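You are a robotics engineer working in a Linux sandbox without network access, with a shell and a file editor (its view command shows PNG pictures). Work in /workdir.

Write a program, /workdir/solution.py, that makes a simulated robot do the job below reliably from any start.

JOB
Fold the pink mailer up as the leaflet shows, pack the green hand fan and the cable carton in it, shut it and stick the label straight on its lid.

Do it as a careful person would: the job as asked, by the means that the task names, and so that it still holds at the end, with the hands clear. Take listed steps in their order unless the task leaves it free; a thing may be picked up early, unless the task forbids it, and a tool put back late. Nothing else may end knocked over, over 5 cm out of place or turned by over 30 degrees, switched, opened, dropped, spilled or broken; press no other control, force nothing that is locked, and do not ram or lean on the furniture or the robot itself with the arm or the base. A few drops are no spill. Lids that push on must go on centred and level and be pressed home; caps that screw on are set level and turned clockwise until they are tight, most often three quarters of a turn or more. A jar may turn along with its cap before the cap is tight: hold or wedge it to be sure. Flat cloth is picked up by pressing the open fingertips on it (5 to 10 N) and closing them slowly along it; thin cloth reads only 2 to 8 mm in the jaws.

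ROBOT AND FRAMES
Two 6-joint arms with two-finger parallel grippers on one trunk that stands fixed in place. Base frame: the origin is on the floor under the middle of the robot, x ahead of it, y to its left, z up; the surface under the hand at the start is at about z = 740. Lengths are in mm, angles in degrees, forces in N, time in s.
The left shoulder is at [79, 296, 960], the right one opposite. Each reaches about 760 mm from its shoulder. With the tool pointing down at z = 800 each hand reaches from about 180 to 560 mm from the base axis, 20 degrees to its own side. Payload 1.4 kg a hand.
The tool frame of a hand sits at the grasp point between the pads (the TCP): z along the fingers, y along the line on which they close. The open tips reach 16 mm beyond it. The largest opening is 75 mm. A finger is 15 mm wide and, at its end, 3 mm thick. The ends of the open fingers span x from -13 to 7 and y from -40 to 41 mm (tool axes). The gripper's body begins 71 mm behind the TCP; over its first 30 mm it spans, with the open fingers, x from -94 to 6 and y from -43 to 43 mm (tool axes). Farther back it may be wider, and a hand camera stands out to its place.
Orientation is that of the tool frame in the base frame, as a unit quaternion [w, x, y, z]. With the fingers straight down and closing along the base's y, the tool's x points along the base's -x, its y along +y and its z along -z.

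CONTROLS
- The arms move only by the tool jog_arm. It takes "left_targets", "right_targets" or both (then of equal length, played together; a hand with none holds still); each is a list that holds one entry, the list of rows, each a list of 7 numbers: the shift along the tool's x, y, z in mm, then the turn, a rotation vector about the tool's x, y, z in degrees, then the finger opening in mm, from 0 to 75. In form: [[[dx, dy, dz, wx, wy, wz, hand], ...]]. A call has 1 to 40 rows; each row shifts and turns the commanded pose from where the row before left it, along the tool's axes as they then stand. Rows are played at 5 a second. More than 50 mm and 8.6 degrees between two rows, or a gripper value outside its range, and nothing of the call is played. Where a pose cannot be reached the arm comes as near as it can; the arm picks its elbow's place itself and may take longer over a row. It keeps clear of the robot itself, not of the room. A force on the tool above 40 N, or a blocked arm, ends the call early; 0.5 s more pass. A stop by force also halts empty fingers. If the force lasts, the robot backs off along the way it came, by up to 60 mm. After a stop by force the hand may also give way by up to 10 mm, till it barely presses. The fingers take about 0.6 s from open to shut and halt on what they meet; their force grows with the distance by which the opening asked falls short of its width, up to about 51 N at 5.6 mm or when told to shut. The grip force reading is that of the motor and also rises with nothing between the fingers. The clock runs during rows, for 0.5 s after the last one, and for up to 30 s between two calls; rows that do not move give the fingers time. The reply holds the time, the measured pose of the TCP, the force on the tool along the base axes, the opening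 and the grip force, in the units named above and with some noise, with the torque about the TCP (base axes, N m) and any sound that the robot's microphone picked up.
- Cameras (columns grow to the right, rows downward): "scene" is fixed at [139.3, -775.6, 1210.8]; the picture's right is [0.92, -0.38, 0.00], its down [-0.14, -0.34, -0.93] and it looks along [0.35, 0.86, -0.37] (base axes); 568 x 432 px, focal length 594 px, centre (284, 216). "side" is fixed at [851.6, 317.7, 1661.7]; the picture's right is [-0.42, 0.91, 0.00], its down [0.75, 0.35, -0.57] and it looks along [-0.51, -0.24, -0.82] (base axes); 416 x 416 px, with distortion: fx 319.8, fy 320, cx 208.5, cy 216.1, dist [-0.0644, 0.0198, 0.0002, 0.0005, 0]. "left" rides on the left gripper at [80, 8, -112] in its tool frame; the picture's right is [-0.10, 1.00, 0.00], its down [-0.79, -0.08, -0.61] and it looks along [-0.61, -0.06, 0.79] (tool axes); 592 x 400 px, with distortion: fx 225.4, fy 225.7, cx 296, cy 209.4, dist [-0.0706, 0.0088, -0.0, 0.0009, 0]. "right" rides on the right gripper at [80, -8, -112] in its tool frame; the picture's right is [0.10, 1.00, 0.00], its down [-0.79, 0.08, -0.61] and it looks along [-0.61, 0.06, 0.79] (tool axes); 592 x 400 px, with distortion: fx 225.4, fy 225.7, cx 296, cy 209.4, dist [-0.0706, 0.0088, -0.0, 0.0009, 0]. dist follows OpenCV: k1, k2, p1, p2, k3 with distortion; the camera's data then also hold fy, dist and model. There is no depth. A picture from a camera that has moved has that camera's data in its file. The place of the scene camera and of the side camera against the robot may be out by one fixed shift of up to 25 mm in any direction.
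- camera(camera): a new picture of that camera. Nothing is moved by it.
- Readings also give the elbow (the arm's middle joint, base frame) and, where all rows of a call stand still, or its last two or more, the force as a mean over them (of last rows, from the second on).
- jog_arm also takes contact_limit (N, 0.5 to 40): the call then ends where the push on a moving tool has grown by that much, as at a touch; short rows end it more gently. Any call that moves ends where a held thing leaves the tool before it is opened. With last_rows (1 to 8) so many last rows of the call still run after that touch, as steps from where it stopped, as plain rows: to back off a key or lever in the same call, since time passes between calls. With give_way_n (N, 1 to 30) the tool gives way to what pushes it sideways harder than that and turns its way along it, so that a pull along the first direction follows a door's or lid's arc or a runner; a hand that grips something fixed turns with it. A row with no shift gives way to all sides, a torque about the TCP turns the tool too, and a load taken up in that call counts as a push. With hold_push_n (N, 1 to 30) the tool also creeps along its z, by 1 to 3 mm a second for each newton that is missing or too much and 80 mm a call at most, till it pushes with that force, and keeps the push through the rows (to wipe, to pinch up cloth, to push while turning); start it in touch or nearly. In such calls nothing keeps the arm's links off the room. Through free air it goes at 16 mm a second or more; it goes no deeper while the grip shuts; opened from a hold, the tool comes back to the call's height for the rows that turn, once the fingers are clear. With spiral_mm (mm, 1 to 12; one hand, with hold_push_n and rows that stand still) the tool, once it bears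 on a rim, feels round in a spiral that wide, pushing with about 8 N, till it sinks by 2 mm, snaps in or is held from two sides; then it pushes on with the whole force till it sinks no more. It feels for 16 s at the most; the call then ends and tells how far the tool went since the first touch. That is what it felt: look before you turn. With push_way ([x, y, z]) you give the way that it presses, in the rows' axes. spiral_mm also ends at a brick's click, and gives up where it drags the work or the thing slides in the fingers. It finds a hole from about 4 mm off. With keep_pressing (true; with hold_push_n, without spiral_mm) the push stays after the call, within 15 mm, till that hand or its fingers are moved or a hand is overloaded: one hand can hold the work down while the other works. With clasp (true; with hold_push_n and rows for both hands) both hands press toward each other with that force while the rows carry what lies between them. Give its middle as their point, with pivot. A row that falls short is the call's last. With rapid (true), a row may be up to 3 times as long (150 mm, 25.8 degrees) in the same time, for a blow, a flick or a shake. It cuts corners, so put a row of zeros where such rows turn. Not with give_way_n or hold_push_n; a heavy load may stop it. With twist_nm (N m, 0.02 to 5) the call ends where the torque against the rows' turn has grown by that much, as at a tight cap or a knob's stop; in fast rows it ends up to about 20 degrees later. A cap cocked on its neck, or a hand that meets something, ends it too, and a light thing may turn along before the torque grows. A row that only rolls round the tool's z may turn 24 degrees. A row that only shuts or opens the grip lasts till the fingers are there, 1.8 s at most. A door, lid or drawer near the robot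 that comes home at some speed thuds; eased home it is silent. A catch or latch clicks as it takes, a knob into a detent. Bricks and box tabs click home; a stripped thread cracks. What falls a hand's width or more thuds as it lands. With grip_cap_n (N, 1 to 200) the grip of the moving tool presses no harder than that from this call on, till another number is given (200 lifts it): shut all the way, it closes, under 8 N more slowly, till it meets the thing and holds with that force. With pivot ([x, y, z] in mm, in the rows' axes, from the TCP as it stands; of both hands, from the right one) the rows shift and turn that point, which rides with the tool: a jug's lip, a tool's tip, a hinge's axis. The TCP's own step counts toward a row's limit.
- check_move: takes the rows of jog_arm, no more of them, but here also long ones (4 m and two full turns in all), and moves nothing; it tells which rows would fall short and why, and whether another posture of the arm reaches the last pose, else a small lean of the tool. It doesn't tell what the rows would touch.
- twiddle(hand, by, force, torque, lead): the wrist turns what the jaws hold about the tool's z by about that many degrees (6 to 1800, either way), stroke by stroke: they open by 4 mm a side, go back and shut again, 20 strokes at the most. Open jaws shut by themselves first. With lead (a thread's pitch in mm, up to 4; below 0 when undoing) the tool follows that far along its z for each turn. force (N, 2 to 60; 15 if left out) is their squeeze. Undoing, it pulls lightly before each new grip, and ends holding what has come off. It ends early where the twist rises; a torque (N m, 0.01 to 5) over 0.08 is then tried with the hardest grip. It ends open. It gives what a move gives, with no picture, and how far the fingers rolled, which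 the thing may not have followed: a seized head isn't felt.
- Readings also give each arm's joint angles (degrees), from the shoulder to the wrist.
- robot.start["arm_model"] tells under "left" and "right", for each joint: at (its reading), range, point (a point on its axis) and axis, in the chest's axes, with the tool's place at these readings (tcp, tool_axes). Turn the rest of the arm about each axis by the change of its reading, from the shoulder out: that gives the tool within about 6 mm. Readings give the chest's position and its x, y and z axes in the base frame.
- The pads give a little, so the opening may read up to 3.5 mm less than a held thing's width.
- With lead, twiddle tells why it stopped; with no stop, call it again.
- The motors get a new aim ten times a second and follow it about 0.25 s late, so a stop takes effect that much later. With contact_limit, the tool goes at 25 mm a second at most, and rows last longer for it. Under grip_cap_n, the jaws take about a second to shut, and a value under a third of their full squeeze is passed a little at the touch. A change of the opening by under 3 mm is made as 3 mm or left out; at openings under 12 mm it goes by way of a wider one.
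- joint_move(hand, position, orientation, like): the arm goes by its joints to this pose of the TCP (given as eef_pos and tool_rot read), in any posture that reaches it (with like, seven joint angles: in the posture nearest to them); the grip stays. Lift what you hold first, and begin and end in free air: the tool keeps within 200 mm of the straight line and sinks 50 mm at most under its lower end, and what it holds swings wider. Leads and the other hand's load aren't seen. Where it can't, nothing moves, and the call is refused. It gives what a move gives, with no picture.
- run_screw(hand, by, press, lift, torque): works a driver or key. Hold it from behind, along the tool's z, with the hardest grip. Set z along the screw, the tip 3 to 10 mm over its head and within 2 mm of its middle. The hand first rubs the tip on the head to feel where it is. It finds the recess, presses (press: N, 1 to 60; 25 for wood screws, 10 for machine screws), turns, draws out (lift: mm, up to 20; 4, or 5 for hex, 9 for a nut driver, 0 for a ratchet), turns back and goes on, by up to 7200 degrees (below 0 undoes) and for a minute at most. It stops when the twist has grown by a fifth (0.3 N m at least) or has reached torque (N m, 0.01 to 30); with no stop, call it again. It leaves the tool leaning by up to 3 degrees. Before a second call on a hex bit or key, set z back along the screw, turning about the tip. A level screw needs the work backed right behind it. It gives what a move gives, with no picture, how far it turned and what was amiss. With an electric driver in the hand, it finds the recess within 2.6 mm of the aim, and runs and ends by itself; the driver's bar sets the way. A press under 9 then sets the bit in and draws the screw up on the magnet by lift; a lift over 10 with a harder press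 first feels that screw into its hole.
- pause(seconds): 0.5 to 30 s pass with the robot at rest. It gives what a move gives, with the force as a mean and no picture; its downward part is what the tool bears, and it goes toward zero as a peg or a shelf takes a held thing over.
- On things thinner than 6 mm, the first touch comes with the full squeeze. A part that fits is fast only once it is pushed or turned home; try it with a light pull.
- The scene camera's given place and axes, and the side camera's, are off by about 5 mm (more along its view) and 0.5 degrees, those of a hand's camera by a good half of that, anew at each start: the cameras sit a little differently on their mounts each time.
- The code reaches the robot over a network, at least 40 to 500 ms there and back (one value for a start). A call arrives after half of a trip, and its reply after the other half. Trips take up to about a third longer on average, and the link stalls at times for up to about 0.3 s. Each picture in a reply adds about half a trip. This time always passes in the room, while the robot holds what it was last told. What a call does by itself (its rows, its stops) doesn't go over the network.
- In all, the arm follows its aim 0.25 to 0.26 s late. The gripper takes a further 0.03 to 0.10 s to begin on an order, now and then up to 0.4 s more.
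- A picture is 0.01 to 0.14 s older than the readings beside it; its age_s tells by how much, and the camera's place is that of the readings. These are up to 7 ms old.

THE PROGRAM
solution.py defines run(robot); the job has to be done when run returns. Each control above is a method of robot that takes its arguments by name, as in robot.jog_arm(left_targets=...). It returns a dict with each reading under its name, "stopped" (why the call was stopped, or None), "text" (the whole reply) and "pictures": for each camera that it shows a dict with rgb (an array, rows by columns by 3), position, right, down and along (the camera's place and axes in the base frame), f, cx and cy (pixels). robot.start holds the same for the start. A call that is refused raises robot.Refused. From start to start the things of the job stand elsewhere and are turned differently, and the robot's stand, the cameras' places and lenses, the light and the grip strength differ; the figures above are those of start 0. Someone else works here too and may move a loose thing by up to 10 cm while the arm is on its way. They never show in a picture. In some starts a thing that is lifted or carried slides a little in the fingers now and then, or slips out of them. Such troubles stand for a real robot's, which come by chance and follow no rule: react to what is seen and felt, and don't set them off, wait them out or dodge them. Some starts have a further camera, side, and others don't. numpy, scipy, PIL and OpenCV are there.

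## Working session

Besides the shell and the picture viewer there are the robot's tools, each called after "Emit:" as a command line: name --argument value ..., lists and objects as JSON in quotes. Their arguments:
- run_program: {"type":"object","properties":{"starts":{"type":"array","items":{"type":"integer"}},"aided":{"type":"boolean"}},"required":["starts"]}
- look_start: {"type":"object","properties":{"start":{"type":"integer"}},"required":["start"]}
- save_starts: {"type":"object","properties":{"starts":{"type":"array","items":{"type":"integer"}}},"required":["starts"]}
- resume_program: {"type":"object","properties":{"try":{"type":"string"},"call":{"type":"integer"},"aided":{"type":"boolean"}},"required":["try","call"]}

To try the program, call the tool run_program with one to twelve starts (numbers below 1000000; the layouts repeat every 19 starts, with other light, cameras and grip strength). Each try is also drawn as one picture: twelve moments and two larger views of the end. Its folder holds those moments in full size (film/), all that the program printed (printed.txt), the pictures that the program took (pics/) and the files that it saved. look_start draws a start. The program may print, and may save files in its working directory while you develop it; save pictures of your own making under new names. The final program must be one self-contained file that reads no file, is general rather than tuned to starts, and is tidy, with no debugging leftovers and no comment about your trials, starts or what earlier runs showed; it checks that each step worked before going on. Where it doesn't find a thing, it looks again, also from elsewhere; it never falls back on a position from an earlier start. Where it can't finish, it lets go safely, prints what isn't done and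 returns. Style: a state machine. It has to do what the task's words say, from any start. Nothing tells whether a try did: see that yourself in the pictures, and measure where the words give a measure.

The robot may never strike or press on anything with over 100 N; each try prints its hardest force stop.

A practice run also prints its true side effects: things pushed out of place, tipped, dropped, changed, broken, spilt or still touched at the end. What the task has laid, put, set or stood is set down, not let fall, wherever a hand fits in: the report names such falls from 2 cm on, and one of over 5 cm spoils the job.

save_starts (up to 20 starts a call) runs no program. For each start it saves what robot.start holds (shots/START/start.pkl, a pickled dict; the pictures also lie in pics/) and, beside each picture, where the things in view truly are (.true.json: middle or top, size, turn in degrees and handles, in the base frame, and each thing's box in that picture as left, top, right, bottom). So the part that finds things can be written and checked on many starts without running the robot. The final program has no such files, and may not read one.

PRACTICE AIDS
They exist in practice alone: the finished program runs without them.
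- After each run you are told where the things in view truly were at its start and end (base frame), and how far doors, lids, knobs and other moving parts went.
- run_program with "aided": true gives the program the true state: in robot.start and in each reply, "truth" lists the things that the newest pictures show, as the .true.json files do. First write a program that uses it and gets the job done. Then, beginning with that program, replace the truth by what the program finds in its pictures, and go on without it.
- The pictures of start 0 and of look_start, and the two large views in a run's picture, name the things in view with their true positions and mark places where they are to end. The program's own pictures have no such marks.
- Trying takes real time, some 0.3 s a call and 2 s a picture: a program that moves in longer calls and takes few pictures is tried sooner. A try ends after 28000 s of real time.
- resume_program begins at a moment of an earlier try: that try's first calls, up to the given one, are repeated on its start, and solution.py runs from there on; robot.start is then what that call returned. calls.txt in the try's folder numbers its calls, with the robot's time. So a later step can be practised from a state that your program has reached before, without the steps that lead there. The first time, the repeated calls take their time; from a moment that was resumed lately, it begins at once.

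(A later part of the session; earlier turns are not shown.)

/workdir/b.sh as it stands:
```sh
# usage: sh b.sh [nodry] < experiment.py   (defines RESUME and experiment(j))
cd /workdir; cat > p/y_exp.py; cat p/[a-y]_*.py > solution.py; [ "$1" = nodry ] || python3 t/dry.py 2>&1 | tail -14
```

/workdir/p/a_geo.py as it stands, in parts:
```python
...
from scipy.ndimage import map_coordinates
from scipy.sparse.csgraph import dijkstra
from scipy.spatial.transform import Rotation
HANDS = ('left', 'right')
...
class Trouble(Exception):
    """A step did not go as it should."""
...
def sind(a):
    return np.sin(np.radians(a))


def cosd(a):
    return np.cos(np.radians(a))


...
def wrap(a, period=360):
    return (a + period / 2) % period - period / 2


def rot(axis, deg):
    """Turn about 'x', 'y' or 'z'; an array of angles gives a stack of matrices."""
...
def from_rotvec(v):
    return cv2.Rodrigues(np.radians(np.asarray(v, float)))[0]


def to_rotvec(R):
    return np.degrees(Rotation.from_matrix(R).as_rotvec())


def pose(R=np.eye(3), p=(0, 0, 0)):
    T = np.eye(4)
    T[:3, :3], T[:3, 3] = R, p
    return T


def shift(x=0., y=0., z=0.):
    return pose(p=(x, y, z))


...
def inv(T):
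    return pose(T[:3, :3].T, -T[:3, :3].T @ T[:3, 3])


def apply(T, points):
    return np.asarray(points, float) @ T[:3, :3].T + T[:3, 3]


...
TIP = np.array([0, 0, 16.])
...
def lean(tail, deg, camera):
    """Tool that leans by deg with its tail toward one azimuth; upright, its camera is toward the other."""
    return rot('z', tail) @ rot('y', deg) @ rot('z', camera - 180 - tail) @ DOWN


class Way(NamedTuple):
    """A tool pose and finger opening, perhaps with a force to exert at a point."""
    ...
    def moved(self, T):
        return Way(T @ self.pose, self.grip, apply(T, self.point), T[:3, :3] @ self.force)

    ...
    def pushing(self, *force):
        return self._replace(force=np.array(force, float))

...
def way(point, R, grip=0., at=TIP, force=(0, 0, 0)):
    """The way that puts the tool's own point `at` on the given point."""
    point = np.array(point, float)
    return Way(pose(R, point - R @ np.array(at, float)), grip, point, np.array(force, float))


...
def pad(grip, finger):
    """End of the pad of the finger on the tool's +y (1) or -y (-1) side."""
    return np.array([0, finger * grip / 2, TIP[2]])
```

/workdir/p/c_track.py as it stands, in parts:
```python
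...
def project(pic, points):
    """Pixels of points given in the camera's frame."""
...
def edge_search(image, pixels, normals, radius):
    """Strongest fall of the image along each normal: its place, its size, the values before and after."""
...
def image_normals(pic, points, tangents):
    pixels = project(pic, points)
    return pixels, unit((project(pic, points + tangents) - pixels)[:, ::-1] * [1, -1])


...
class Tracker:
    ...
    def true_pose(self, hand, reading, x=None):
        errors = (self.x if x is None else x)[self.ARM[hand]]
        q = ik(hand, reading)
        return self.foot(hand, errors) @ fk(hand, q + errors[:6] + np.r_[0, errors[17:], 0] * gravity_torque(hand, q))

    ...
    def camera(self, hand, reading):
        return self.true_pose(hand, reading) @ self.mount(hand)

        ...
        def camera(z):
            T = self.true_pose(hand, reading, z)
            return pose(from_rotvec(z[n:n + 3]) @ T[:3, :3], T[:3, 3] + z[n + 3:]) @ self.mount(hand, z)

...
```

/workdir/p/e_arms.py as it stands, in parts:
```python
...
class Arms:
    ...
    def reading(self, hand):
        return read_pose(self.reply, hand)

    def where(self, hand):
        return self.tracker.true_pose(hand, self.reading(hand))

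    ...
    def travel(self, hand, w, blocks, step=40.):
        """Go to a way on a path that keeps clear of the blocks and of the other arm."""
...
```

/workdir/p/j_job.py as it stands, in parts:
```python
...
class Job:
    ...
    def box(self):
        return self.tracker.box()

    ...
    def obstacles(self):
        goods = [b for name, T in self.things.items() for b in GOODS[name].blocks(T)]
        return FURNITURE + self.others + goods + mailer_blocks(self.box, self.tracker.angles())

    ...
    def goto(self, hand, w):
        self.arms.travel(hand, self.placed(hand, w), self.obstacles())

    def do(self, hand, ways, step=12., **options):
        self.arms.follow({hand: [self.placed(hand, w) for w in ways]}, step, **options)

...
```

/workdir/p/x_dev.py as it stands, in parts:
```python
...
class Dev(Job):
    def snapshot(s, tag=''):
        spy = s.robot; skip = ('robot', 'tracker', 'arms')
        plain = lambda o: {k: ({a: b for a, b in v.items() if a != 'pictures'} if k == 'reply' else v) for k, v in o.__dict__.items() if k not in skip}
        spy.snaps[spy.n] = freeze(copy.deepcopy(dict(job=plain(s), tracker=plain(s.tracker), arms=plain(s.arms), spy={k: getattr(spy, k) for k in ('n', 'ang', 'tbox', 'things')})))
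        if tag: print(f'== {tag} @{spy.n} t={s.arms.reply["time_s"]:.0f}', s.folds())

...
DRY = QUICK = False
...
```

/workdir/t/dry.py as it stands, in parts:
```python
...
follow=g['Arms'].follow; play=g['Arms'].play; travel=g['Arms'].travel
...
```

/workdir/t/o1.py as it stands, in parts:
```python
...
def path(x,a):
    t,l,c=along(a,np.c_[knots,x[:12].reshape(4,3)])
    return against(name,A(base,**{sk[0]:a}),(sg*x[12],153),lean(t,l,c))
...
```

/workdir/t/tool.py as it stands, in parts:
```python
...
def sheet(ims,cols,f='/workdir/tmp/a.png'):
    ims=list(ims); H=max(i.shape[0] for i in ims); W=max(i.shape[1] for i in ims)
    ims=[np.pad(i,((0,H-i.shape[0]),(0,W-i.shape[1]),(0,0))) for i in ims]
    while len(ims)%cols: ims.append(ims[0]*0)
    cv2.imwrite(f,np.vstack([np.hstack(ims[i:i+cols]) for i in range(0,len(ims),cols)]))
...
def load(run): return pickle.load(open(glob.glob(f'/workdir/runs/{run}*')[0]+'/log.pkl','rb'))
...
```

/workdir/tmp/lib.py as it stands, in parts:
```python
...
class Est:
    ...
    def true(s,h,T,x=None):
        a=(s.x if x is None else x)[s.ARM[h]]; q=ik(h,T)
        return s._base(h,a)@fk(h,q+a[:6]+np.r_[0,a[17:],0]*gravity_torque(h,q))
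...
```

View /workdir/tmp/a.png

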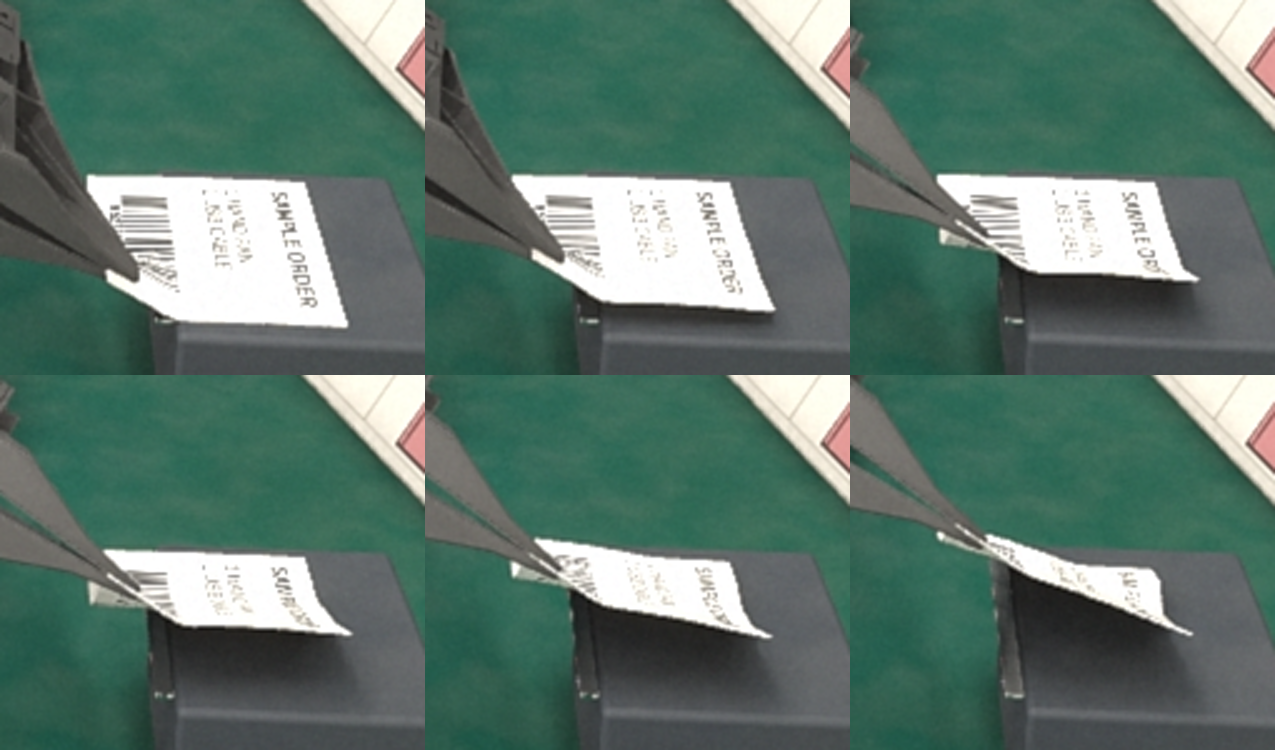

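```bash
cd /workdir && cat > p/h_label.py <<'E'

# ---------------------------------------------------------------- the label, in a frame at its middle with x away from its free end

LABEL = 50.
LABEL_BEND = LABEL / 3
ON_LID = shift(1.5, 0, 78)


def label_pinch(tilt, swivel, grip=0., corner=1):
    """The right hand's pads about a corner of the label's free end, which they bend up by tilt as they shut."""
    bent = [-LABEL_BEND - 19 * cosd(tilt), 19 * sind(tilt)]
    x, z = np.array(bent) + np.subtract([-39, -10], bent) * grip / 32
    R = rot('y', tilt) @ rot('z', swivel) @ rot('y', -90) @ lean(0, 0, 270)
    return way((x, 30 if corner > 0 else -39, z), R, grip, pad(grip, 1))


def fit_label(pic, camera, guess, level=1.):
    """Pose of the label from its white edges; level is how far it may tilt from the guess."""
    turns = rot('z', np.repeat([0, 90, 180, 270], 16))
    points = np.einsum('nij,nj->ni', turns, np.c_[np.full(64, LABEL), np.tile(np.linspace(-44, 44, 16), 4), np.zeros(64)])
    outward = turns[:, :, 0]
    white = pic['rgb'].min(2).astype(np.float32)
    x = np.zeros(6)

    def placed(x):
        return guess @ pose(from_rotvec(x[3:]), x[:3])

    for radius in (20, 12, 6, 3, 3):
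        T = inv(camera) @ placed(x)
        pixels, normals = image_normals(pic, apply(T, points), np.cross(outward, [0, 0, 1]) @ T[:3, :3].T)
        normals *= np.sign(((project(pic, apply(T, points + outward)) - pixels) * normals).sum(1))[:, None]
        found, fall, before, after = edge_search(white, pixels, normals, radius)
        good = (fall > 50) & (before > 130) & (after < .7 * before)

        def errors(x):
            misses = ((project(pic, apply(inv(camera) @ placed(x), points)) - found) * normals).sum(1)
            return np.r_[misses[good], x / [40, 40, 8, level, level, 20]]

        x = least_squares(errors, x, loss='cauchy').x
    return placed(x), (np.abs(errors(x)[:-6]) < 1).sum()
E
sed -i 's/^from scipy.sparse.csgraph/from scipy.optimize import least_squares\nfrom scipy.sparse.csgraph/' p/a_geo.py
sh b.sh <<'E' | tail -3
RESUME=('083',334)
def lab(j,tag,cams=('scene',)):
    for c in cams: j.robot.camera(camera=c)
    a=j.arms; t=j.robot.things['label']; Li=inv(j.label); T=Li@a.where('right')
    print(j.robot.n,tag,'tip',apply(T,TIP).round(),'aim',apply(Li@j.tracker.true_pose('right',a.aim['right']),TIP).round(),'F',np.round(a.reply['right_ft_force']),t['centre'],t['foot_top_z'],t['yaw'],t['tilt'],j.robot.tbox); j.snapshot()
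def fit(j,G,level=1.):
    pic=j.robot.camera(camera='right')['pictures']['right']; L,n=fit_label(pic,j.tracker.camera('right',j.arms.reading('right')),G,level)
    D=inv(G)@L; print('fit',n,D[:3,3],to_rotvec(D[:3,:3])); return G if DRY else L
def experiment(j):
    j.things={}; a=j.arms; tilt=32
    P=lambda g=0: label_pinch(tilt,0,g)
    a.travel('right',P(32).moved(j.label@shift(x=-32)),j.obstacles())
    j.label=L=fit(j,j.label)
    a.follow({'right':[P(32).moved(L@shift(x=3))]},8)
    a.follow({'right':[P(g).moved(L) for g in (22,12)]+[P().moved(L)]*6},8); lab(j,'shut')
    def roll(deg,z=0): return P().moved(L@shift(0,16.7,z)@pose(rot('x',deg))@shift(y=-16.7))
    for deg,z in ((10,0),(20,3),(20,20)):
        a.follow({'right':[roll(deg,z)]*2},4,3); lab(j,f'roll {deg} {z}')
    if not DRY and j.robot.things['label']['tilt']<3: raise Trouble('stuck')
    a.follow({'right':[roll(10,50),roll(0,75)]},8,3); lab(j,'up')
    straight=shift(x=-16.7)@pose(rot('y',tilt))@shift(x=16.7)
    G=a.where('right')@inv(P().pose)@straight
    H=fit(j,G,10.)
    j.label=L=j.box@ON_LID
    a.travel('right',P().moved(shift(z=70)@L),j.obstacles()); G=a.where('right')@inv(P().pose)@straight; H=fit(j,G,10.); lab(j,'over')
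    for z in (30,15,6,0,-3):
        a.follow({'right':[P().moved(shift(z=z)@L)]*2},6); lab(j,f'down {z}',('scene','right'))
    w=way((35,0,79),lean(70,25,160))
    j.goto('left',w.moved(shift(z=25))); j.do('left',[w,w.pushing(0,0,-8)],8); lab(j,'held')
    o=Way(P().pose@shift(y=-4),10).moved(L)
    a.follow({'right':[o]*4},6); lab(j,'open',('scene','right'))
    a.follow({'right':[o.moved(shift(x=-15,z=2))]*2},4); lab(j,'back15',('scene','right'))
    a.follow({'right':[o.moved(shift(x=-35,z=8))]*2},4); lab(j,'back35',('scene','right'))
    j.do('left',[w,w.moved(shift(z=40))]); lab(j,'off',('scene','right','side'))
E
```

```text
378 back35 tip [-66.  30.  21.] aim [-66.  30.  21.] F [ 0. -0.  0.] [503.0, -377.0, 815.0] [814.0, 816.0] -97.0 0 [373.0, 14.0, 741.0, 0.0, 0]
382 off tip [-66.  30.  21.] aim [-66.  30.  21.] F [ 0. -0.  0.] [503.0, -377.0, 815.0] [814.0, 816.0] -97.0 0 [373.0, 14.0, 741.0, 0.0, 0]
dry done, t=50
```

Emit:
resume_program --try "runs/083_start2" --call 334 --aided true

```text
start 2: the program ran to its end; ended at 779 s after 48 calls; force stops 0; side effects: none; picture: runs/090_start2/film.png
truly, at the start (base frame, mm): pink mailer middle [318.0, -10.0, 741.0], turned -92.0 degrees; green hand fan middle [248.0, 391.0, 761.0], turned -166.0 degrees; pink mailer inside top [322.0, -10.0, 743.0], turned -92.0 degrees; cable carton middle [532.0, 304.0, 749.0], turned -173.0 degrees; label middle [503.0, -377.0, 815.0], turned -97.0 degrees; pink mailer left inner wall middle [325.0, 222.0, 741.0], turned to 0.0 degrees (shut 90.0, open 0.0); pink mailer left wall top middle [324.0, 182.0, 741.0], turned to 0.0 degrees (shut 90.0, open 0.0); pink mailer left outer wall middle [322.0, 141.0, 741.0], turned to 0.0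 degrees (shut 90.0, open 0.0); pink mailer left back ear middle [420.0, 125.0, 741.0], turned to 0.0 degrees (shut 90.0, open 0.0); pink mailer right front ear middle [216.0, -144.0, 741.0], turned to -0.0 degrees (shut 90.0, open 0.0); pink mailer right outer wall middle [313.0, -160.0, 741.0], turned to -0.0 degrees (shut 90.0, open 0.0); pink mailer left front ear middle [224.0, 131.0, 741.0], turned to -0.0 degrees (shut 90.0, open 0.0); pink mailer front wall middle [219.0, -7.0, 741.0], turned to 0.0 degrees (shut 90.0, open 0.0); pink mailer right wall top middle [312.0, -201.0, 741.0], turned to 0.0 degrees (shut 90.0, open 0.0); pink mailer right back ear middle [412.0, -150.0, 741.0], turned to 0.0 degrees (shut 90.0, open 0.0); pink mailer right inner wall middle [311.0, -242.0, 741.0], turned to 0.0 degrees (shut 90.0, open 0.0)
truly, at the end (base frame, mm): label middle [370.0, 13.0, 818.0], turned -90.0 degrees; pink mailer lid middle [374.0, 14.0, 816.0], turned to 89.8 degrees (shut 90.0, open 0.0); pink mailer tuck flap middle [314.0, 14.0, 781.0], turned to 89.9 degrees (shut 90.0, open 0.0); pink mailer front wall middle [311.0, 14.0, 779.0], turned to 89.4 degrees (shut 90.0, open 0.0); pink mailer back wall middle [434.0, 14.0, 779.0], turned to 90.9 degrees (shut 90.0, open 0.0); pink mailer left wall top middle [373.0, 124.0, 817.0], turned to 87.8 degrees (shut 90.0, open 0.0); pink mailer left lid wing middle [374.0, 114.0, 788.0], turned to 94.0 degrees (shut 90.0, open 0.0); pink mailer left inner wall middle [373.0, 121.0, 780.0], turned to 91.6 degrees (shut 90.0, open 0.0); pink mailer right wall top middle [373.0, -96.0, 817.0], turned to 83.3 degrees (shut 90.0, open 0.0); pink mailer left outer wall middle [373.0, 128.0, 779.0], turned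 to 89.6 degrees (shut 90.0, open 0.0); pink mailer right inner wall middle [373.0, -92.0, 780.0], turned to 96.1 degrees (shut 90.0, open 0.0); pink mailer right outer wall middle [373.0, -99.0, 779.0], turned to 89.7 degrees (shut 90.0, open 0.0); mailer leaflet middle [771.0, -78.0, 873.0], turned -83.0 degrees; label feeder middle [536.0, -381.0, 777.0], turned -97.0 degrees
truly, parts that move: pink mailer left inner wall turns from 90 (shut) to 0 (open) degrees: 0 at the start, 0 to 91.6 on the way, 91.6 at the end; pink mailer left wall top turns from 90 (shut) to 0 (open) degrees: 0 at the start, 0 to 87.8 on the way, 87.8 at the end; pink mailer left outer wall turns from 90 (shut) to 0 (open) degrees: 0 at the start, 0 to 89.6 on the way, 89.6 at the end; pink mailer left back ear turns from 90 (shut) to 0 (open) degrees: 0 at the start, 0 to 0 on the way, 0 at the end; pink mailer right front ear turns from 90 (shut) to 0 (open) degrees: -0 at the start, -0 to -0 on the way, -0 at the end; pink mailer right outer wall turns from 90 (shut) to 0 (open) degrees: -0 at the start, -0 to 89.7 on the way, 89.7 at the end; pink mailer left front ear turns from 90 (shut) to 0 (open) degrees: -0 at the start, -0 to -0 on the way, -0 at the end; pink mailer front wall turns from 90 (shut) to 0 (open) degrees: 0 at the start, 0 to 89.4 on the way, 89.4 at the end
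im [-33.  30.  10.] F [ 3. -0. -1.] [503.0, -377.0, 824.0] [814.0, 833.0] -97.0 0 [373.0, 14.0, 741.0, 0.0, 0]
341 roll 10 0 tip [-32.  30.  12.] aim [-33.  28.  12.] F [ 2.  1. -1.] [503.0, -379.0, 826.0] [814.0, 838.0] -97.0 0 [373.0, 14.0, 741.0, 0.0, 0]
343 roll 20 3 tip [-32.  27.  17.] aim [-33.  26.  17.] F [ 1.  1. -0.] [503.0, -380.0, 830.0] [814.0, 847.0] -97.0 6 [373.0, 14.0, 741.0, 0.0, 0]
345 roll 20 20 tip [-34.  27.  33.] aim [-33.  26.  34.] F [ 1. -0. -1.] [501.0, -378.0, 839.0] [815.0, 863.0] -96.0 18 [373.0, 14.0, 741.0, 0.0, 0]
347 up tip [-36.  31.  81.] aim [-33.  30.  85.] F [-0.  0. -1.] [489.0, -376.0, 869.0] [828.0, 910.0] -103.0 48 [373.0, 14.0, 741.0, 0.0, 0]
fit 23 [-1.6  1.4  2. ] [9.7 3.5 5.3]
fit 32 [16.2  0.3 -2.8] [ 9.7 -1.1  3.9]
351 over tip [-36.  33.  81.] aim [-33.  30.  80.] F [-1. -1.  0.] [360.0, 15.0, 874.0] [833.0, 915.0] -95.0 49 [373.0, 14.0, 741.0, 0.0, 0]
354 down 30 tip [-35.  33.  42.] aim [-33.  30.  40.] F [-0. -0. -0.] [368.0, 15.0, 843.0] [818.0, 869.0] -91.0 29 [373.0, 14.0, 741.0, 0.0, 0]
357 down 15 tip [-35.  32.  27.] aim [-33.  30.  25.] F [-1.  0. -0.] [370.0, 14.0, 836.0] [818.0, 854.0] -90.0 16 [373.0, 14.0, 741.0, 0.0, 0]
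360 down 6 tip [-35.  32.  18.] aim [-33.  30.  16.] F [ 0. -0.  0.] [370.0, 14.0, 831.0] [818.0, 845.0] -90.0 10 [373.0, 14.0, 741.0, 0.0, 0]
363 down 0 tip [-35.  33.  12.] aim [-33.  30.  10.] F [-0.  1.  1.] [371.0, 14.0, 828.0] [817.0, 839.0] -90.0 5 [373.0, 14.0, 741.0, 0.0, 0]
366 down -3 tip [-36.  32.   9.] aim [-33.  30.   7.] F [-0.  1. -0.] [371.0, 13.0, 826.0] [817.0, 836.0] -90.0 1 [373.0, 14.0, 741.0, 0.0, 0]
369 held tip [-36.  32.   9.] aim [-33.  30.   7.] F [-0.  0. -0.] [371.0, 13.0, 826.0] [817.0, 836.0] -90.0 1 [373.0, 14.0, 741.0, 0.0, 0]
372 open tip [-34.  31.  10.] aim [-31.  30.  13.] F [0. 0. 1.] [371.0, 13.0, 825.0] [817.0, 833.0] -90.0 1 [373.0, 14.0, 741.0, 0.0, 0]
375 back15 tip [-48.  32.  14.] aim [-46.  30.  15.] F [-0.  2. -1.] [371.0, 13.0, 823.0] [817.0, 830.0] -90.0 1 [373.0, 14.0, 741.0, 0.0, 0]
378 back35 tip [-68.  31.  18.] aim [-66.  30.  21.] F [1. 0. 0.] [370.0, 13.0, 818.0] [816.0, 820.0] -90.0 1 [373.0, 14.0, 741.0, 0.0, 0]
382 off tip [-68.  31.  18.] aim [-66.  30.  21.] F [ 0.  1. -0.] [370.0, 13.0, 818.0] [816.0, 820.0] -90.0 1 [373.0, 14.0, 741.0, 0.0, 0]
== end @382 t=777 front=89 back=91 lid=90 tuck=90 Lfe=90? Lbe=90? Lwin=94 Lout=90 Ltop=88 Linn=92 Rfe=90? Rbe=90? Rwin=93? Rout=90 Rtop=83 Rinn=96 box[373, 14, 741, 0, 0]
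```

```bash
cd /workdir
cd t && python3 - <<'E'
from tool import *
for s in range(0,19,2):
    st=pickle.load(open(f'/workdir/shots/{s}/start.pkl','rb')); p=st['pictures']
    print(s,list(p),np.round(p['scene']['position']),np.round(p['scene']['along'],2),round(p['scene']['f']),p['scene']['rgb'].shape,np.round(p['side']['position']) if 'side' in p else '',round(p['left']['f']),p['left']['rgb'].shape,np.round(st['left_eef_pos']),np.round(st['right_eef_pos']))
import os
for r in ('030','044','045','048','064','067','075','077','079','083','090'):
    try: L=load(r)
    except Exception as e: print(r,'-'); continue
    print(r,L[0]['n'],L[-1]['n'],sum(l['call']=='camera' for l in L), 'P' in L[0])
E
```

```text
0 ['scene', 'right', 'left', 'side'] [ 139. -776. 1211.] [ 0.3  0.9 -0.4] 594 (432, 568, 3) [ 852.  318. 1662.] 225 (400, 592, 3) [321. 230. 999.] [266. -52. 954.]
2 ['scene', 'right', 'left', 'side'] [ 356. -873. 1188.] [ 0.1  0.9 -0.4] 557 (432, 568, 3) [ 855. -580. 1425.] 225 (400, 592, 3) [330. 220. 955.] [262. -75. 981.]
4 ['scene', 'right', 'left', 'side'] [  -3.  782. 1258.] [ 0.5 -0.7 -0.5] 478 (432, 568, 3) [ 246. -611. 1600.] 225 (400, 592, 3) [ 298.  150. 1022.] [ 259. -465. 1010.]
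6 ['scene', 'right', 'left', 'side'] [  173. -1134.  1434.] [ 0.3  0.9 -0.4] 594 (432, 568, 3) [ 230.  560. 1668.] 225 (400, 592, 3) [328. 524. 955.] [ 307. -132.  955.]
8 ['scene', 'right', 'left', 'side'] [ 256.  945. 1120.] [ 0.1 -0.9 -0.3] 514 (432, 568, 3) [  15. 1433. 1784.] 225 (400, 592, 3) [335. 209. 982.] [269. -48. 981.]
10 ['scene', 'right', 'left', 'side'] [  532. -1279.  1318.] [ 0.   0.9 -0.4] 594 (432, 568, 3) [ 429. -626. 1657.] 225 (400, 592, 3) [311. 118. 955.] [ 293. -160. 1011.]
12 ['scene', 'right', 'left', 'side'] [ 240.  887. 1260.] [ 0.1 -0.8 -0.5] 520 (432, 568, 3) [ 816.  592. 1528.] 225 (400, 592, 3) [ 261.   80. 1002.] [ 332. -215.  955.]
14 ['scene', 'right', 'left', 'side'] [ 742. -826. 1153.] [-0.4  0.9 -0.3] 594 (432, 568, 3) [  -73. -1042.  2172.] 225 (400, 592, 3) [337. 248. 954.] [ 364. -468.  953.]
16 ['scene', 'right', 'left', 'side'] [  188. -1672.  1228.] [ 0.2  1.  -0.2] 594 (432, 568, 3) [ 219. -773. 1455.] 225 (400, 592, 3) [281. 437. 954.] [ 378. -230.  954.]
18 ['scene', 'right', 'left', 'side'] [ 176. -746. 1158.] [ 0.4  0.9 -0.3] 594 (432, 568, 3) [  37.  744. 1401.] 225 (400, 592, 3) [325. 223. 954.] [266. -61. 954.]
030 1 22 10 True
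044 48 94 12 True
045 45 107 19 True
048 72 120 20 True
064 107 164 29 True
067 121 258 79 True
075 147 172 13 True
077 204 225 13 True
079 226 320 49 True
083 276 334 34 True
090 335 382 29 True
```

```bash
cd /workdir/t && cat > data.py <<'E'
from tool import *
CHAIN=[('030',0,20),('045',21,71),('048',72,106),('067',107,146),('075',147,172),('077',204,225),('079',226,275),('083',276,334),('090',335,400)]
def chain_logs():
    out=[]
    for r,a,b in CHAIN:
        for l in load(r):
            if a<=l['n']<=b: l['run']=r; out.append(l)
    return out
if __name__=='__main__':
    for r in sorted(glob.glob('/workdir/runs/0[3-9]*')):
        if os.path.exists(r+'/log.pkl'):
            s=open(r+'/solution.py').read(); m=re.search(r"RESUME ?= ?(.*)",s)
            if int(r.split('/')[-1][:3]) in (30,45,48,64,65,66,67,75,76,77,78,79,83): L=pickle.load(open(r+'/log.pkl','rb')); print(r[-10:],m and m[1],L[0]['n'],L[-1]['n'])
E
sed -i '1a import os,re' data.py; python3 data.py
```

```text
030_start2 None 1 22
045_start2 ('038',44) 45 107
048_start2 ('045',71) 72 120
064_start2 ('048',106) 107 164
065_start2 ('064',146) 147 180
066_start2 ('064',120) 121 170
067_start2 ('064',120) 121 258
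075_start2 ('067',146) 147 172
076_start2 ('067',146) 147 207
077_start2 ('076',203) 204 225
078_start2 ('077',225) 226 261
079_start2 ('077',225) 226 320
083_start2 ('079',275) 276 334
```

```bash
cd /workdir/t && cat > data.py <<'E'
from tool import *
CHAIN=[('030',0,20),('038',21,44),('045',45,71),('048',72,106),('064',107,120),('067',121,146),('076',147,203),('077',204,225),('079',226,275),('083',276,334),('090',335,400)]
def chain_logs():
    out=[]
    for r,a,b in CHAIN:
        for l in load(r):
            if a<=l['n']<=b: l['run']=r; out.append(l)
    return out
def hand_pics(L):
    return [l for l in L if l['call']=='camera' and l['kw']['camera'] in HANDS]
if __name__=='__main__':
    L=chain_logs(); H=hand_pics(L); print(len(H)); ims=[]
    for l in H:
        if l['n']<335 and l['P'] is not None:
            im=l['r']['pictures'][l['kw']['camera']]['rgb'][...,::-1].copy(); cv2.putText(im,str(l['n'])+l['kw']['camera'][0],(4,30),0,1.1,(0,255,255),3); ims.append(cv2.resize(im,None,fx=.33,fy=.33,interpolation=cv2.INTER_AREA))
    print(len(ims)); sheet(ims[:88],8)
E
python3 data.py
```

```text
139
127
```

View /workdir/tmp/a.png

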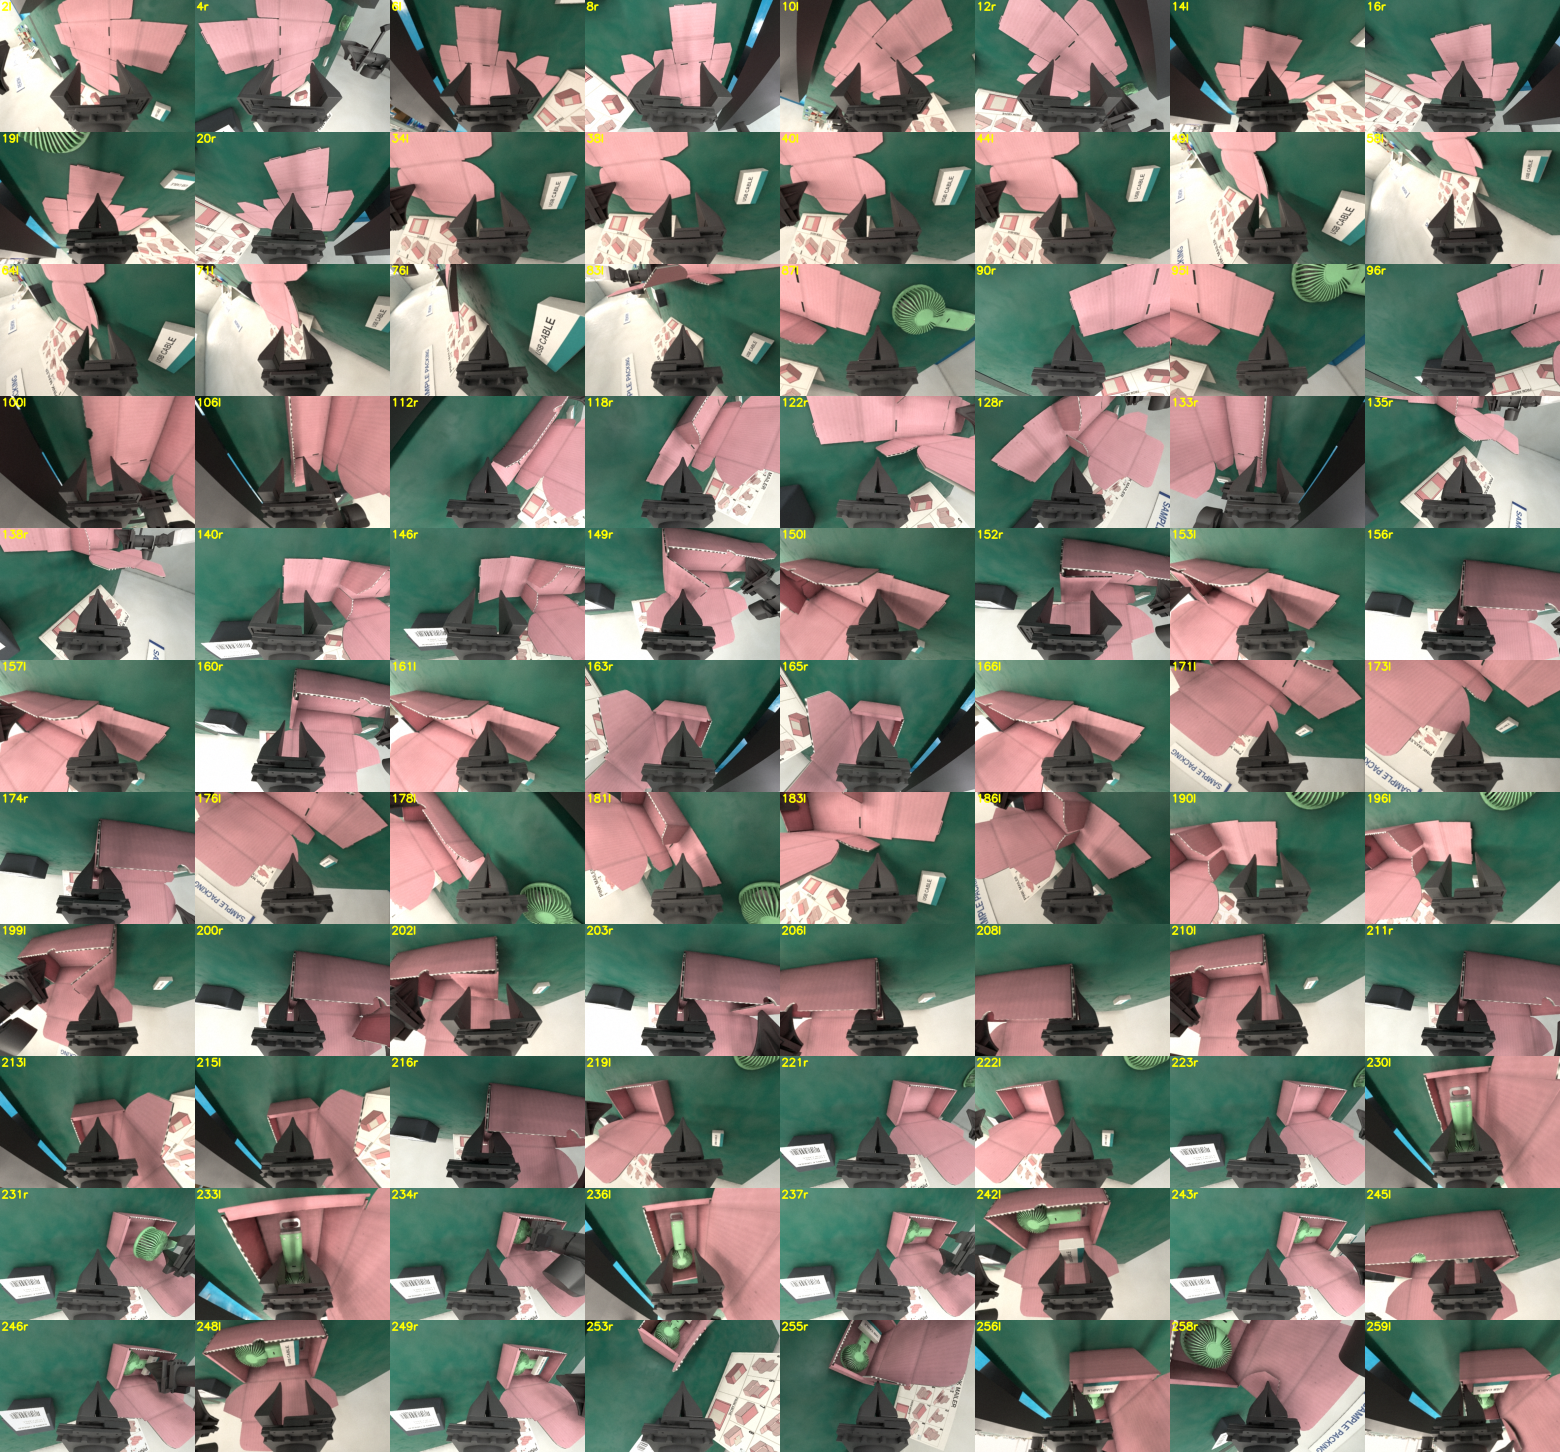

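View /workdir/tmp/tops.png

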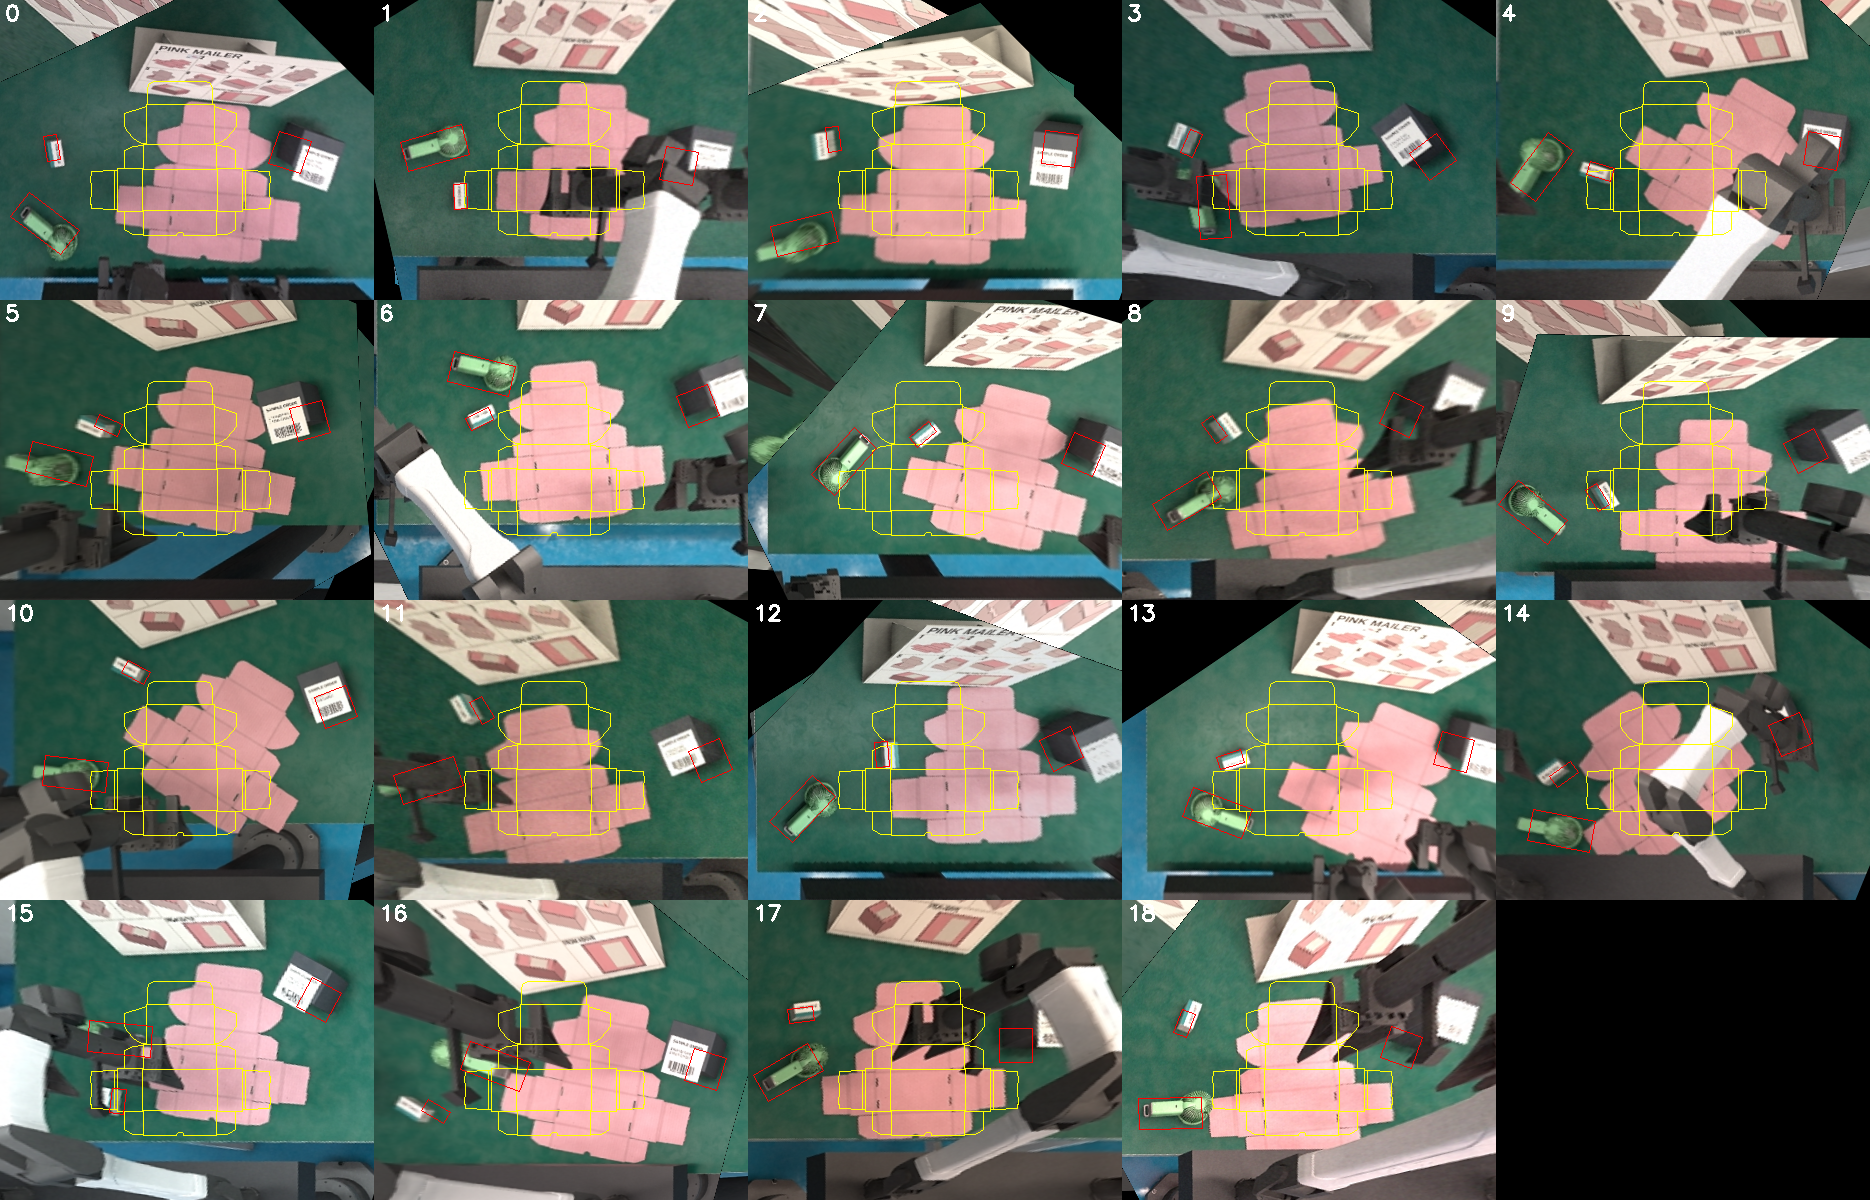

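```bash
cd /workdir/t && cat >> data.py <<'E'
import json
def truth(s):
    out={}
    for f in glob.glob(f'/workdir/shots/{s}/pics/*.true.json'):
        d=json.load(open(f))
        for t in (d if isinstance(d,list) else d['things']): out[t['name']]=t
    return out
def start(s): return pickle.load(open(f'/workdir/shots/{s}/start.pkl','rb'))
E
python3 - <<'E'
from data import *
for s in range(19):
    t=truth(s); f=lambda n,d=90:(f"{t[n]['centre'][0]:.0f},{t[n]['centre'][1]:.0f},{wrap(t[n]['yaw']+d):.0f}" if n in t else '-')
    print(s,'box',f('pink mailer'),'fan',f('green hand fan'),'carton',f('cable carton',0),'label',f('label'),'leaf',f('mailer leaflet'),t.get('mailer leaflet',{}).get('size'),[k for k in t if 'mailer' not in k and k not in('green hand fan','cable carton','label','label feeder')])
E
```

```text
0 box 327,-46,-5 fan 279,425,-127 carton 506,403,-171 label 492,-310,-18 leaf - None []
1 box 367,-78,-2 fan 505,377,-74 carton 360,300,2 label 452,-356,-11 leaf - None []
2 box 318,-10,-2 fan 248,391,-76 carton 532,304,-173 label 503,-377,-7 leaf - None []
3 box 410,41,8 fan 330,285,4 carton 520,351,-24 label 479,-373,36 leaf - None []
4 box 395,-92,-30 fan 449,422,-37 carton 436,246,-107 label 497,-419,-9 leaf - None []
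5 box 414,-67,-10 fan 458,382,-103 carton 573,234,67 label 588,-370,15 leaf - None []
6 box 430,-28,6 fan 728,237,-104 carton 593,243,-65 label 632,-412,20 leaf - None []
7 box 357,-175,-13 fan 465,271,138 carton 546,35,129 label 486,-446,-23 leaf - None []
8 box 316,0,11 fan 347,365,-59 carton 561,283,-143 label 605,-279,-25 leaf - None []
9 box 251,-68,0 fan 313,449,51 carton 358,255,-149 label 498,-370,27 leaf - None []
10 box 442,-86,-32 fan 428,334,-96 carton 733,152,-118 label 629,-447,20 leaf - None []
11 box 301,-20,11 fan 408,396,-72 carton 619,236,30 label 469,-449,23 leaf - None []
12 box 358,-121,1 fan 324,396,-43 carton 487,158,4 label 503,-381,24 leaf - None []
13 box 306,-161,-23 fan 311,274,69 carton 471,235,108 label 493,-437,-15 leaf - None []
14 box 351,18,34 fan 257,363,-101 carton 427,356,126 label 546,-324,23 leaf - None []
15 box 427,-104,-7 fan 533,200,85 carton 346,206,-7 label 650,-397,-29 leaf - None []
16 box 319,-138,-11 fan 451,196,70 carton 315,374,-121 label 441,-435,-17 leaf - None []
17 box 369,75,2 fan 432,439,-60 carton 605,401,-83 label 514,-243,0 leaf - None []
18 box 307,45,5 fan 309,414,-89 carton 580,373,159 label 508,-278,-19 leaf - None []
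```

```bash
cd /workdir && for r in 030 038 045 048 064 067 076 077 079 083; do echo "--- $r"; sed -n '/^RESUME/,$p' runs/${r}_start2/solution.py | cut -c1-260; done; sed -n 85,125p p/d_plan.py
```

```text
--- 030
RESUME=None
def experiment(j):
    j.calibrate(); j.snapshot('cal')
    j.drag(on_table(330,20,0))
    j.hold('right',HOLD_LID); j.lift_edge('left',WING_EDGE,50); j.snapshot('wing')
    j.hold('right',HOLD_FLAP); j.raise_back_wall(); j.snapshot('raised'); j.crease_back_wall(); j.snapshot('back')
    j.drag(on_table(390,20,0))
    j.hold('right',HOLD_BASE); j.lift_edge('left',FRONT_EDGE,70); j.snapshot('front0')
    j.hold('right',HOLD_FLAP); j.crease_front_wall(); j.snapshot('front')
    j.fold_ear('left','back'); j.fold_ear('left','front'); j.snapshot('left ears')
    j.hold('left',HOLD_FLAP); j.let_go('right'); j.fold_ear('right','back'); j.fold_ear('right','front'); j.snapshot('ears')
    j.lift_edge('right',FLAP_EDGE,70); j.roll_side('right')
--- 038
RESUME=('036',32)
def experiment(j):
    j.lift_edge('left',WING_EDGE,55); j.snapshot('wing')
    j.hold('right',HOLD_FLAP); j.raise_back_wall(); j.snapshot('raised'); j.crease_back_wall(120); j.snapshot('half')
    j.drag(on_table(362,20,0),[(0,267),(-92,167)]); j.snapshot('B')
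    j.hold('right',HOLD_MIDDLE); j.lift_edge('left',FRONT_EDGE,55); j.snapshot('front0')
    j.hold('right',HOLD_FLAP); j.crease_back_wall(180); j.snapshot('back'); j.crease_front_wall(); j.snapshot('front')
--- 045
RESUME=('038',44)
def experiment(j):
    j.hold('right',HOLD_FRONT); j.raise_wall('front',68); j.snapshot('front0')
    j.hold('right',HOLD_BASE); j.raise_wall('back',80); j.snapshot('back0')
    j.hold('right',HOLD_FLAP); j.crease_back_wall(150); j.snapshot('back')
    j.drag(on_table(368,20,0),[(0,267)]); j.snapshot('B')
    j.hold('right',HOLD_FLAP); j.crease_front_wall(); j.snapshot('front')
--- 048
RESUME=('045',71)
def experiment(j):
    j.hold('right',HOLD_FLAP)
    j.crease_back_wall()
    j.drag(on_table(365,20,0),[(0,267),(-30,267),(30,267)])
    j.hold('right',HOLD_FLAP)
    j.crease_front_wall()
    j.fold_ear('left','back')
    j.fold_ear('left','front')
--- 064
RESUME=('048',106)
def experiment(j):
    j.let_go('right'); j.goto('right',ASIDE)
    j.hold('left',HOLD_SIDE)
    j.fold_ear('right','front'); j.fold_ear('right','back'); j.right_walls('right')
    j.lift_edge('right',FLAP_EDGE,12); j.roll_side('right')
    j.hold('right',HOLD_WALL)
    j.flatten_wing()
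    j.fold_ear('left','front'); j.fold_ear('left','back')
    j.lift_edge('left',FLAP_EDGE,12); j.roll_side('left')
--- 067
RESUME=('064',120)
def experiment(j):
    j.fold_ear('right','back'); j.right_walls('right')
    j.lift_edge('right',FLAP_EDGE,12); j.roll_side('right')
    j.hold('right',HOLD_WALL)
    j.flatten_wing()
    j.fold_ear('left','front'); j.fold_ear('left','back')
    j.lift_edge('left',FLAP_EDGE,12); j.roll_side('left')
--- 076
RESUME=('067',146)
def experiment(j):
    global QUICK; QUICK=True
    j.roll_side('right')
    j.hold('right',HOLD_WALL); j.let_go('left')
    j.flatten_wing()
    for wall in ('front','back'): j.fold_ear('left',wall)
    j.lift_edge('left',FLAP_EDGE,12)
    j.roll_side('left')
    j.let_go('right')
    for h in HANDS: j.goto(h,ASIDE); j.look(h)
    QUICK=False; j.peek('left','done','front back lid tuck Lwin Rwin Ltop Rtop')
--- 077
RESUME=('076',203)
def experiment(j):
    global QUICK; QUICK=True
    j.seat_tabs('left')
    j.let_go('right')
    for h in HANDS: j.goto(h,ASIDE); j.look(h)
    QUICK=False; j.peek('left','done','front back lid tuck Lwin Rwin Ltop Rtop')
--- 079
RESUME=('077',225)
def experiment(j):
    global QUICK; QUICK=True
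    j.things={}; j.know(); j.pack('fan'); j.pack('carton')
    j.hold('left',HOLD_CORNER); j.fold_wing('right'); j.let_go('left'); j.goto('left',ASIDE)
    j.hold('right',HOLD_CORNER); j.fold_wing('left')
    j.goto('left',ASIDE); j.hold('right',HOLD_RIM)
    j.shut_lid(); j.press_lid(); j.let_go('right')
    for h in HANDS: j.goto(h,ASIDE); j.look(h)
    QUICK=False; j.peek('left','done','front back lid tuck Lwin Rwin Ltop Rtop')
--- 083
RESUME=('079',275)
def experiment(j):
    global QUICK; QUICK=True
    j.goto('left',ASIDE); j.hold('right',HOLD_RIM)
    j.bend_tuck(); j.shut_lid(); j.let_go('right')
    for h in HANDS: j.goto(h,ASIDE); j.look(h)
    QUICK=False; j.peek('left','done','front back lid tuck Lwin Rwin Ltop Rtop')
        return free(np.linspace(a, b, steps)).all()

    if passable(start, goal):
        return [start, goal]
    random = np.random.default_rng(0)
    nodes = []
    for end in ends:
        T = fk(hand, end)
        nodes += [ik(hand, shift(z=up) @ T @ shift(z=-back)) for up in (0, 40, 90, 160) for back in (0, 40, 90)][1:]
    for spread in (30, 60, 100):
        for _ in range(110):
            T = fk(hand, start + np.clip(random.uniform(-.3, 1.3), 0, 1) * (goal - start))
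            step = random.normal((-.2, .4 * SIDE[hand], .8), .8) * spread
            nodes.append(ik(hand, shift(*step) @ T @ pose(from_rotvec(random.normal(0, spread / 8, 3)))))
    nodes = np.array(nodes)
    nodes = nodes[joint_margin(nodes) > 3]
    nodes = np.vstack([ends, nodes[free(nodes)]])
    M = marks(nodes)
    cost = 30 + norm(M[:, None] - M)
    cost += cost ** 2 / 600
    known = set()
    for _ in range(1500):
        before = dijkstra(cost, indices=1, return_predecessors=True)[1]
        if before[0] < 0:
            break
        route = [0]
        while route[-1] != 1:
            route.append(before[route[-1]])
        for i, j in zip(route, route[1:]):
            if (i, j) not in known and not passable(nodes[i], nodes[j]):
                cost[i, j] = cost[j, i] = np.inf
                break
            known.add((i, j))
        else:
            path = [0]
            while path[-1] != 1:
                later = route[route.index(path[-1]) + 1:]
                path.append(next(j for j in later[::-1] if j == later[0] or passable(nodes[path[-1]], nodes[j])))
            return list(nodes[path])
    raise Trouble(f'no free way for the {hand} arm')
```

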